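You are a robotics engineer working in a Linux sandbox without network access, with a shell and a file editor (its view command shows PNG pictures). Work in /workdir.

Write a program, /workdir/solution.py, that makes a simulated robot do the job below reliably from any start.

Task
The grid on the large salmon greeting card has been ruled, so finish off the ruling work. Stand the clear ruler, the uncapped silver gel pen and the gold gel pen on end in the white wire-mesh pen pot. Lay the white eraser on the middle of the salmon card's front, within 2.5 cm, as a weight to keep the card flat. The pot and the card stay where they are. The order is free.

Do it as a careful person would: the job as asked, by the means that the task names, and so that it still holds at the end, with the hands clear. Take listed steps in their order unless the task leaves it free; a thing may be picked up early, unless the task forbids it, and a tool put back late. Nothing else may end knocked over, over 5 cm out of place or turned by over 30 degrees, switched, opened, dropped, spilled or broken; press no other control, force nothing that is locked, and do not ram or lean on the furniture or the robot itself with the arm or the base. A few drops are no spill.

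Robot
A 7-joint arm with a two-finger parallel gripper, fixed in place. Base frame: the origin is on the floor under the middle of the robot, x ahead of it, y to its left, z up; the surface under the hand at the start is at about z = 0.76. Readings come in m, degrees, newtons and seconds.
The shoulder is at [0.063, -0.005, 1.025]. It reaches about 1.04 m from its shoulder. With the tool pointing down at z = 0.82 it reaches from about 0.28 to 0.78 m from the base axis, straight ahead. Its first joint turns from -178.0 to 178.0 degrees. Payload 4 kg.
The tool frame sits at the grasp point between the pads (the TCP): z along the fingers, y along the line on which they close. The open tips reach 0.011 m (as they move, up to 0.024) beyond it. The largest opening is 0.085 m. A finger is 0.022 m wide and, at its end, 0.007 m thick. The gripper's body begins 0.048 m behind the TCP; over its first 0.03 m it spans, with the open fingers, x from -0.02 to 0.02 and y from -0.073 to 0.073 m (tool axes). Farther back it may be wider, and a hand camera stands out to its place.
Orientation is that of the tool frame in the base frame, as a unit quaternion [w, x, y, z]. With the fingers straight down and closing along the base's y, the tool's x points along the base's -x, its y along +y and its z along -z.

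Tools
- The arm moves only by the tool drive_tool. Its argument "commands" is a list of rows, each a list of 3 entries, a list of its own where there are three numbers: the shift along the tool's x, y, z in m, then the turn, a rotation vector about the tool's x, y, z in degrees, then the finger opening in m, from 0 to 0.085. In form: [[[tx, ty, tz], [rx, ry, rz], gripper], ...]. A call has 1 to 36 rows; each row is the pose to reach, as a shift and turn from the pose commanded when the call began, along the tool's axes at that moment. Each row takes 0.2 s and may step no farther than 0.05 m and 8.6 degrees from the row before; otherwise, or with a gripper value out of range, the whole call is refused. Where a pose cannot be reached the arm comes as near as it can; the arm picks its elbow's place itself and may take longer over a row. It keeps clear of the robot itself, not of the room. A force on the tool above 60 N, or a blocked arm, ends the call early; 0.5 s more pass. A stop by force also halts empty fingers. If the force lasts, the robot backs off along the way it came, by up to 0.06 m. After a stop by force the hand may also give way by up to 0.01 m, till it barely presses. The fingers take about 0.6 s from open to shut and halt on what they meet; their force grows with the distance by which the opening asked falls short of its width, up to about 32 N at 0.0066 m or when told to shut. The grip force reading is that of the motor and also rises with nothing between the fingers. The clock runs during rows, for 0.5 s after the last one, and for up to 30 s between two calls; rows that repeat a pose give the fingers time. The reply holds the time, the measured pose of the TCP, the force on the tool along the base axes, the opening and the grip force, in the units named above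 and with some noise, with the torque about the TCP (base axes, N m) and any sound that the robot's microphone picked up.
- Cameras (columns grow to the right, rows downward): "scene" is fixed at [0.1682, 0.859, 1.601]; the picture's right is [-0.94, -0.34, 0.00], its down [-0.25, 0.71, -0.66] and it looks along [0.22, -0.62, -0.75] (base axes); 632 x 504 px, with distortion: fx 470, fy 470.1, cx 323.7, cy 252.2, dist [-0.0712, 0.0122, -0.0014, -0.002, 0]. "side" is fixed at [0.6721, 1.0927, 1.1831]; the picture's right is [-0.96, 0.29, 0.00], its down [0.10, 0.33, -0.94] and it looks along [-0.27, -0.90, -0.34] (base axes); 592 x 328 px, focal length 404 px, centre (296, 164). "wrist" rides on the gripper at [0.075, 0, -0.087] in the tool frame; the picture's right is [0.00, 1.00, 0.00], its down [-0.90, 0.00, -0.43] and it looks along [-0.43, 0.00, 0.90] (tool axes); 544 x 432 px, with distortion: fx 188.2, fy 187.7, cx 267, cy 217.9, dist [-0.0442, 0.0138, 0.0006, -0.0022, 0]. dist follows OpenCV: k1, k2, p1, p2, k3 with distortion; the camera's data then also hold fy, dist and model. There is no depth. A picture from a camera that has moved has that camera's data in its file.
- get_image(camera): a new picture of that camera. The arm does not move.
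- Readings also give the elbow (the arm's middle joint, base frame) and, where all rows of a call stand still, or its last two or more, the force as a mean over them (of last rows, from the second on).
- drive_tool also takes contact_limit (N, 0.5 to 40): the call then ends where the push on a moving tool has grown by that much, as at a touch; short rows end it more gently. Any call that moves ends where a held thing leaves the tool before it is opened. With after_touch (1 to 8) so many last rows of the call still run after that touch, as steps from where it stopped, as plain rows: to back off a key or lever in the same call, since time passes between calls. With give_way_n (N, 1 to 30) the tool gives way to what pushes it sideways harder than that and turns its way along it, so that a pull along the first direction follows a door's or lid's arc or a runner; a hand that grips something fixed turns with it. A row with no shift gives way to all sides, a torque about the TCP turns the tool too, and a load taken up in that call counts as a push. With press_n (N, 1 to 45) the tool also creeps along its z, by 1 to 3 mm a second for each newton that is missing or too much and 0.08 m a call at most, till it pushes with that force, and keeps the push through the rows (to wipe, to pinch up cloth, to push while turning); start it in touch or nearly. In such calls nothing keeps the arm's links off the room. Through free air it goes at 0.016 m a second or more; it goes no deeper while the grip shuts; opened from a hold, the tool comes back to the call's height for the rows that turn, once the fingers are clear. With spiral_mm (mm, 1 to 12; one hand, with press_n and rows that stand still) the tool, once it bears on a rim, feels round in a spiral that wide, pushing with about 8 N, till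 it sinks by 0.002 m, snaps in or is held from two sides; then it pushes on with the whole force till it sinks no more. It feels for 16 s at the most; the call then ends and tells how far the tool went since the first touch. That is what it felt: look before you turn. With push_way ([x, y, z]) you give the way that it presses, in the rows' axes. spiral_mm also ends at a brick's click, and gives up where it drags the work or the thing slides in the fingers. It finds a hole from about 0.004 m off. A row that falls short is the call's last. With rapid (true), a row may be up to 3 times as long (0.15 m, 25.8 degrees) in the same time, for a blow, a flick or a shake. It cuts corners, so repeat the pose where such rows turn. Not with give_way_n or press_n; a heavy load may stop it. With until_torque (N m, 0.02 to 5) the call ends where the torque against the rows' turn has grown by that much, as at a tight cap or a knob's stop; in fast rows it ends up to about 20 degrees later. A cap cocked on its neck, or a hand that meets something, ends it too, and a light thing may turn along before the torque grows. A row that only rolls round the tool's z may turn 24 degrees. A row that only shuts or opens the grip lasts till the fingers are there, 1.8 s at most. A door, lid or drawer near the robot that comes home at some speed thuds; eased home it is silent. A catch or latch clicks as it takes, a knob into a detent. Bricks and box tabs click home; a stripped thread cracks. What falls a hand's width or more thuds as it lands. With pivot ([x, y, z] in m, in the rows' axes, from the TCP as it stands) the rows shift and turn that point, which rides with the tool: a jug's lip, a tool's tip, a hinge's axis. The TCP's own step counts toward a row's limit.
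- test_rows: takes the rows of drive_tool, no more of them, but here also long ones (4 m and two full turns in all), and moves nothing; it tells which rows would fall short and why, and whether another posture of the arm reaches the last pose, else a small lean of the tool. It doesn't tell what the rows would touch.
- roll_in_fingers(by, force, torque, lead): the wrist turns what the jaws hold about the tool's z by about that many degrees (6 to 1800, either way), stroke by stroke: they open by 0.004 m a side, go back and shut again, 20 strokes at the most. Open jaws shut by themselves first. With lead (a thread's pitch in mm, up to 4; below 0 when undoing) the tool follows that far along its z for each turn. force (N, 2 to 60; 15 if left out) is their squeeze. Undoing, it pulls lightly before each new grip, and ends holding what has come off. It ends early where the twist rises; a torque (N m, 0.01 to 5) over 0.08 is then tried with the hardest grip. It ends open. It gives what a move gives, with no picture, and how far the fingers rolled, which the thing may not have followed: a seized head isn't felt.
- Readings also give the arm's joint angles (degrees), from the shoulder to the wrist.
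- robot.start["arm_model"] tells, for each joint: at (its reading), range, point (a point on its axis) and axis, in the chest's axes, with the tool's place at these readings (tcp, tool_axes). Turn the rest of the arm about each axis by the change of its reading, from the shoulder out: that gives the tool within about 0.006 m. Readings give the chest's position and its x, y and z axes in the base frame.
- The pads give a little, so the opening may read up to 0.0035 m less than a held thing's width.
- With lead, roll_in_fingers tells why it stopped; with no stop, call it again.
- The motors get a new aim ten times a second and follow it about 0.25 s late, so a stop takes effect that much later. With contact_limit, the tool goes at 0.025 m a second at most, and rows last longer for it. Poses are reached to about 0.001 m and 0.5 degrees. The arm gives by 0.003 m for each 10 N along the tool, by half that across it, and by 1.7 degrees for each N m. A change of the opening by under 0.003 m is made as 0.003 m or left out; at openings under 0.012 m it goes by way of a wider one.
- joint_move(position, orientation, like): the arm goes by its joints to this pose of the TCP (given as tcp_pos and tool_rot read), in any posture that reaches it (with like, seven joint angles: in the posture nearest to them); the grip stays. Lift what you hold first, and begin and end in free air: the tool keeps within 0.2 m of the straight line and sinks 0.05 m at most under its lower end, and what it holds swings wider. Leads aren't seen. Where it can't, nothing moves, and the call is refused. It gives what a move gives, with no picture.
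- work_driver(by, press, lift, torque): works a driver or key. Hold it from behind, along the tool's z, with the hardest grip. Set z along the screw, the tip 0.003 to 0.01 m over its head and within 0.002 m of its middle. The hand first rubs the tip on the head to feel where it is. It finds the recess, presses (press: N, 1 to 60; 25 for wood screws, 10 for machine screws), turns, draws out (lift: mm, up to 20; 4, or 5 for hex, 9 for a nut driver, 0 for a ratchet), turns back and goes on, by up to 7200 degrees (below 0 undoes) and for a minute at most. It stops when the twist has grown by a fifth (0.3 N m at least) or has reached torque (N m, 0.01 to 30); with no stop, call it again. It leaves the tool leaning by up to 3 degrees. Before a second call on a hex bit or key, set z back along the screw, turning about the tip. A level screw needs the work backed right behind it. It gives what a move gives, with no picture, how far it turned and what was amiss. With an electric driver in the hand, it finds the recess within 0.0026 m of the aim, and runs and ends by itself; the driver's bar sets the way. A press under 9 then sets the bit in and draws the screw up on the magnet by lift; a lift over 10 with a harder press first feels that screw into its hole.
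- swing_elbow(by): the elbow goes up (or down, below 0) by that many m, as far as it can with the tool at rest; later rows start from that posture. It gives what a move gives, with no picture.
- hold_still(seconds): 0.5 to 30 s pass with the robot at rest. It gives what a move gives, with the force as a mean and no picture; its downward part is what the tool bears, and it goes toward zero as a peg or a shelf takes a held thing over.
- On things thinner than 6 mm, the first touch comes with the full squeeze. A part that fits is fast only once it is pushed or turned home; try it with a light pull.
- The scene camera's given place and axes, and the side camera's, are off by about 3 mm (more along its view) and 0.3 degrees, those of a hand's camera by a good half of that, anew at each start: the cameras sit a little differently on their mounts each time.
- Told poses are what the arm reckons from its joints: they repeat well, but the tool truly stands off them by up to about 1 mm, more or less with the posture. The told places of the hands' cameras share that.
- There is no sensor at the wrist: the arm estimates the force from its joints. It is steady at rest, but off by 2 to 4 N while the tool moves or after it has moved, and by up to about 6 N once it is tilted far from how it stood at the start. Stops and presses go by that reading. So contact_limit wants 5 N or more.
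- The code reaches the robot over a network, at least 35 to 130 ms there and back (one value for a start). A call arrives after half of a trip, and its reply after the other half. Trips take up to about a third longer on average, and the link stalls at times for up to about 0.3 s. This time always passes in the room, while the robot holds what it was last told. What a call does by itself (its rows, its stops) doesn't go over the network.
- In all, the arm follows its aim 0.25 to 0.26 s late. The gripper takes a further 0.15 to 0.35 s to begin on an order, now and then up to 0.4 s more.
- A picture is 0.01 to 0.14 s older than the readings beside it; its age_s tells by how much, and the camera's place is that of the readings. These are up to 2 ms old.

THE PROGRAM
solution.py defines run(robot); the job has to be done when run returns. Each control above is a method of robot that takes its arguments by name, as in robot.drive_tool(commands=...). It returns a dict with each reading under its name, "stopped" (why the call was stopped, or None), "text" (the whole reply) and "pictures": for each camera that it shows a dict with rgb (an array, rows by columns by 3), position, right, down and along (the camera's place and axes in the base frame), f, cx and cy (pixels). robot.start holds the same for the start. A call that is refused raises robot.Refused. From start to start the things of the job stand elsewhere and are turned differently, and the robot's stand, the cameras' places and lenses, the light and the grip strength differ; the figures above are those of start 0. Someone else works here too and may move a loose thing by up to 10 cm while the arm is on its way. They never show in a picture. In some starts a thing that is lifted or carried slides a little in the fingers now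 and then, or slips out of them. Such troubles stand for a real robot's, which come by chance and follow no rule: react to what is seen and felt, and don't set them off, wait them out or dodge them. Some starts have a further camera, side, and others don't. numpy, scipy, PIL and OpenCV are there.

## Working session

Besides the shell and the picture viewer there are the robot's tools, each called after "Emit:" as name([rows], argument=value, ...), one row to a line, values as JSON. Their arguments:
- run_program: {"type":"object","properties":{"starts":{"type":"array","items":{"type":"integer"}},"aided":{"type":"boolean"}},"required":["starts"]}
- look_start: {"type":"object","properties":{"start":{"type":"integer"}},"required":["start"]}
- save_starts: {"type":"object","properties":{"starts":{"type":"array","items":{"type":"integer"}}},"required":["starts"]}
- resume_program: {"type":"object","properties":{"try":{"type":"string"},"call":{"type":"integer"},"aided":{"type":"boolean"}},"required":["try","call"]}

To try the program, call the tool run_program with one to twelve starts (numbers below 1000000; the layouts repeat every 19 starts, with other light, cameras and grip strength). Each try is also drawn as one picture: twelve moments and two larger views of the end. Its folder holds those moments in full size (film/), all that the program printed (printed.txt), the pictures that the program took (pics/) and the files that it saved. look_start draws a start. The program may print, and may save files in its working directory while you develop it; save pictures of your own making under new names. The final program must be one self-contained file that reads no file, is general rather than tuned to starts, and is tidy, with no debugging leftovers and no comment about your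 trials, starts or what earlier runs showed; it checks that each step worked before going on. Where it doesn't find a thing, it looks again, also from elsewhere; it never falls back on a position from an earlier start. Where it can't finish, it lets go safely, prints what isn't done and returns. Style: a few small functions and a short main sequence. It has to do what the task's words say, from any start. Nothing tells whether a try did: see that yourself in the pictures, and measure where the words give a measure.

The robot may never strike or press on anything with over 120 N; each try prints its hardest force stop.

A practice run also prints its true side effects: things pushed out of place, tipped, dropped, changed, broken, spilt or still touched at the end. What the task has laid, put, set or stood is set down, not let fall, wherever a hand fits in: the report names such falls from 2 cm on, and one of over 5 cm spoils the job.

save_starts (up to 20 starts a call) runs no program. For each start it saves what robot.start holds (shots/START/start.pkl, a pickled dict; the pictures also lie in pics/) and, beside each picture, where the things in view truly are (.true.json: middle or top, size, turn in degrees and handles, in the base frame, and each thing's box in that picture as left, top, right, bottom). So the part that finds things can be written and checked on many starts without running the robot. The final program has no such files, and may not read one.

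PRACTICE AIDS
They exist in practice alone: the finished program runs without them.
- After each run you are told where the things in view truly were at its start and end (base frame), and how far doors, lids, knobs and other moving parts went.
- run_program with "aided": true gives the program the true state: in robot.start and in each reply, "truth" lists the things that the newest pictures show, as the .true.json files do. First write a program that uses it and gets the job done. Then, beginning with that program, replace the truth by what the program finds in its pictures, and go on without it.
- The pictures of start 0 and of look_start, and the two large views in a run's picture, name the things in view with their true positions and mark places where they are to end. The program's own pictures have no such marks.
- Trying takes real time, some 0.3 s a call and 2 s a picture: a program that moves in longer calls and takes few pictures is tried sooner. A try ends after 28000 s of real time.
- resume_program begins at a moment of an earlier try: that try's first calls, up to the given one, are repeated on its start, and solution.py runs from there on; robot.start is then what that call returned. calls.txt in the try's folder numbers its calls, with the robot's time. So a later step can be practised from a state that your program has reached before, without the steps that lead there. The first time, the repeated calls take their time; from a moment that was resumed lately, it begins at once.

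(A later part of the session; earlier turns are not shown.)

View /tmp/s394.png

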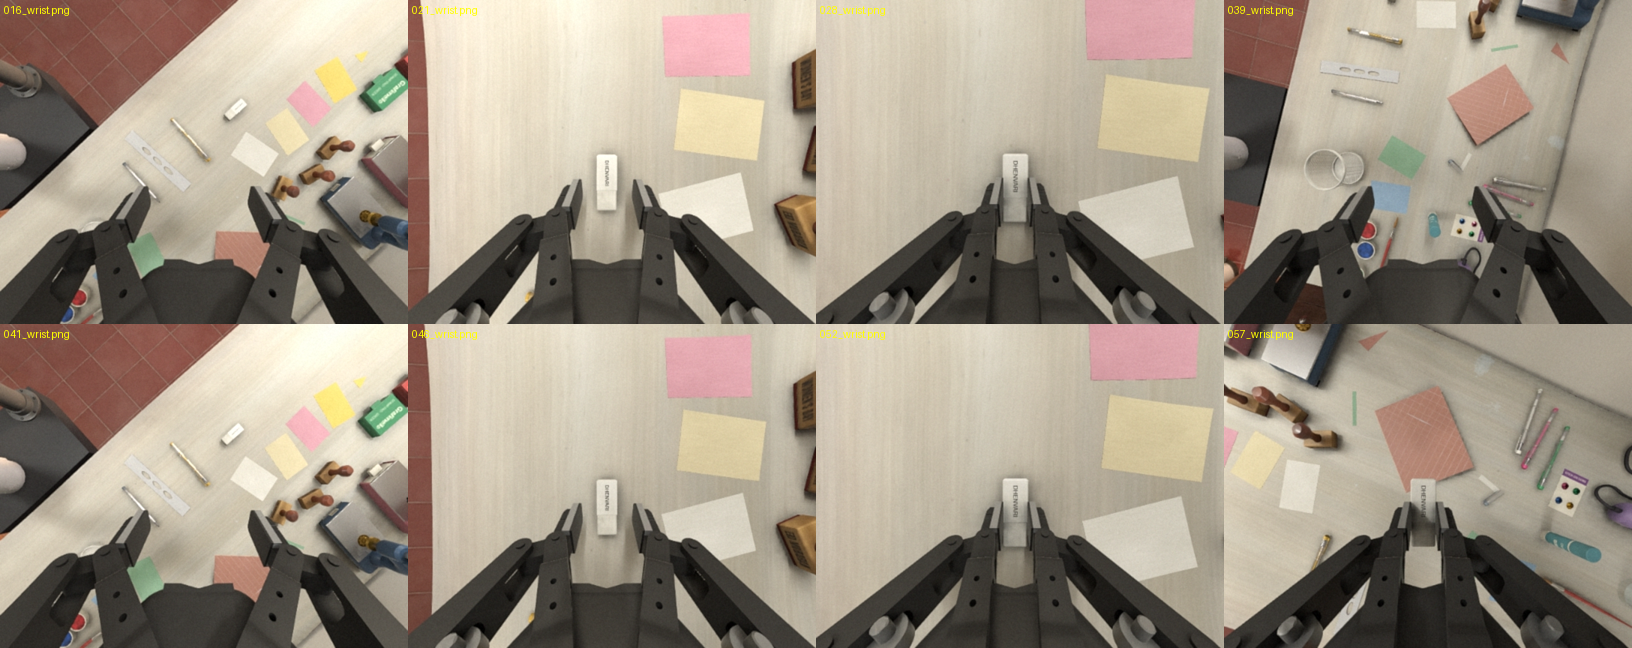

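View /tmp/s391.png

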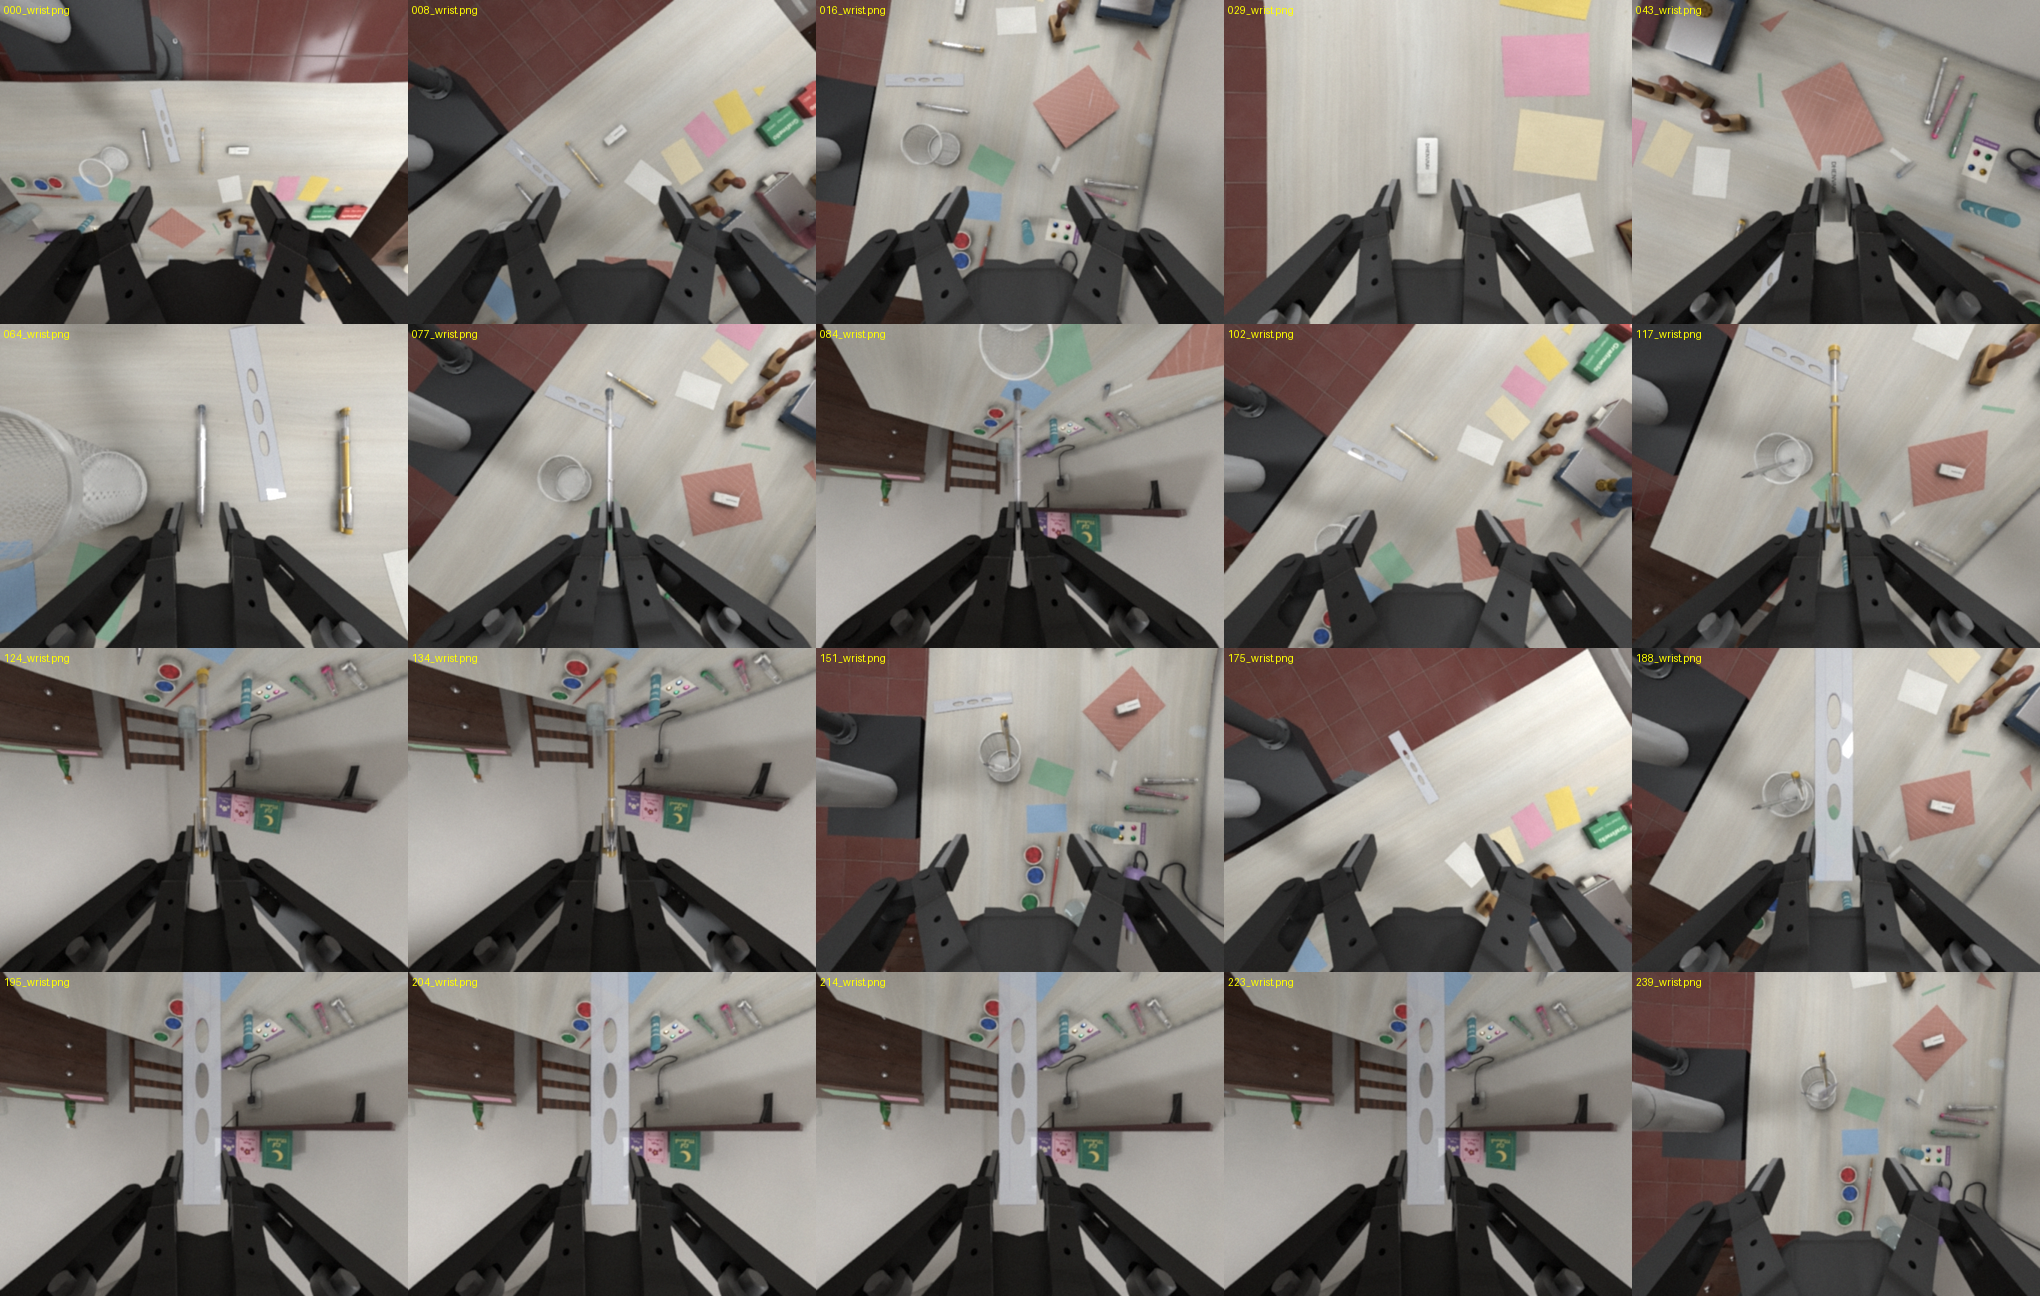

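```bash
cd /workdir && python3 - <<'E'
import glob,re
for r in sorted(glob.glob('runs/036_*')+glob.glob('runs/037_*')):
    L=[l.split() for l in open(r+'/calls.txt')]
    s=''.join({'get_image':'I','drive_tool':'d','joint_move':'J'}.get(l[3],'?') for l in L)
    t=[float(l[1]) for l in L]
    ms=[m.start() for m in re.finditer('IdIdI',s) if t[m.start()+4]-t[m.start()]<3.2]
    print(r,len(ms),[ (round(t[a]), b-a) for a,b in zip(ms,ms[1:]+[len(s)])])
E
md5sum solution.py; python3 -m py_compile solution.py && echo ok
```

```text
runs/036_start380 7 [(130, 6), (136, 30), (200, 6), (206, 46), (319, 6), (324, 6), (328, 18)]
runs/036_start381 6 [(114, 6), (120, 30), (182, 6), (188, 51), (305, 6), (311, 18)]
runs/036_start382 6 [(116, 6), (121, 30), (182, 6), (188, 46), (298, 6), (304, 18)]
runs/036_start383 6 [(122, 6), (128, 30), (186, 6), (192, 46), (301, 6), (307, 18)]
runs/036_start384 6 [(121, 6), (127, 30), (188, 6), (194, 46), (312, 6), (318, 18)]
runs/036_start385 6 [(173, 6), (178, 30), (239, 6), (244, 77), (428, 6), (434, 18)]
runs/036_start386 6 [(113, 6), (119, 30), (179, 6), (185, 46), (293, 6), (299, 18)]
runs/036_start387 6 [(121, 6), (126, 30), (189, 6), (195, 67), (359, 6), (366, 18)]
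runs/036_start388 7 [(117, 6), (123, 9), (129, 30), (188, 6), (194, 45), (299, 6), (305, 18)]
runs/036_start389 6 [(138, 6), (144, 31), (211, 6), (217, 46), (335, 6), (341, 18)]
runs/037_start390 6 [(164, 6), (170, 30), (231, 6), (237, 48), (359, 6), (365, 18)]
runs/037_start391 10 [(123, 6), (128, 30), (186, 6), (192, 9), (204, 47), (321, 6), (327, 9), (338, 9), (345, 9), (356, 18)]
runs/037_start392 6 [(115, 6), (121, 30), (177, 6), (183, 47), (299, 6), (305, 18)]
runs/037_start393 6 [(118, 6), (124, 30), (185, 6), (190, 45), (295, 6), (300, 18)]
runs/037_start394 6 [(143, 6), (148, 30), (209, 6), (215, 48), (329, 6), (335, 18)]
runs/037_start395 6 [(141, 6), (147, 30), (207, 6), (213, 48), (326, 6), (332, 18)]
runs/037_start396 6 [(117, 6), (123, 30), (182, 6), (188, 48), (303, 6), (309, 18)]
runs/037_start397 6 [(119, 6), (125, 31), (187, 6), (193, 47), (296, 6), (302, 18)]
runs/037_start398 6 [(118, 6), (124, 30), (183, 6), (189, 46), (300, 6), (306, 18)]
runs/037_start399 6 [(119, 6), (125, 30), (186, 6), (192, 55), (320, 6), (326, 18)]
dcc0f03ea1bc897eaa416a2a2e5df4d9  solution.py
ok
```

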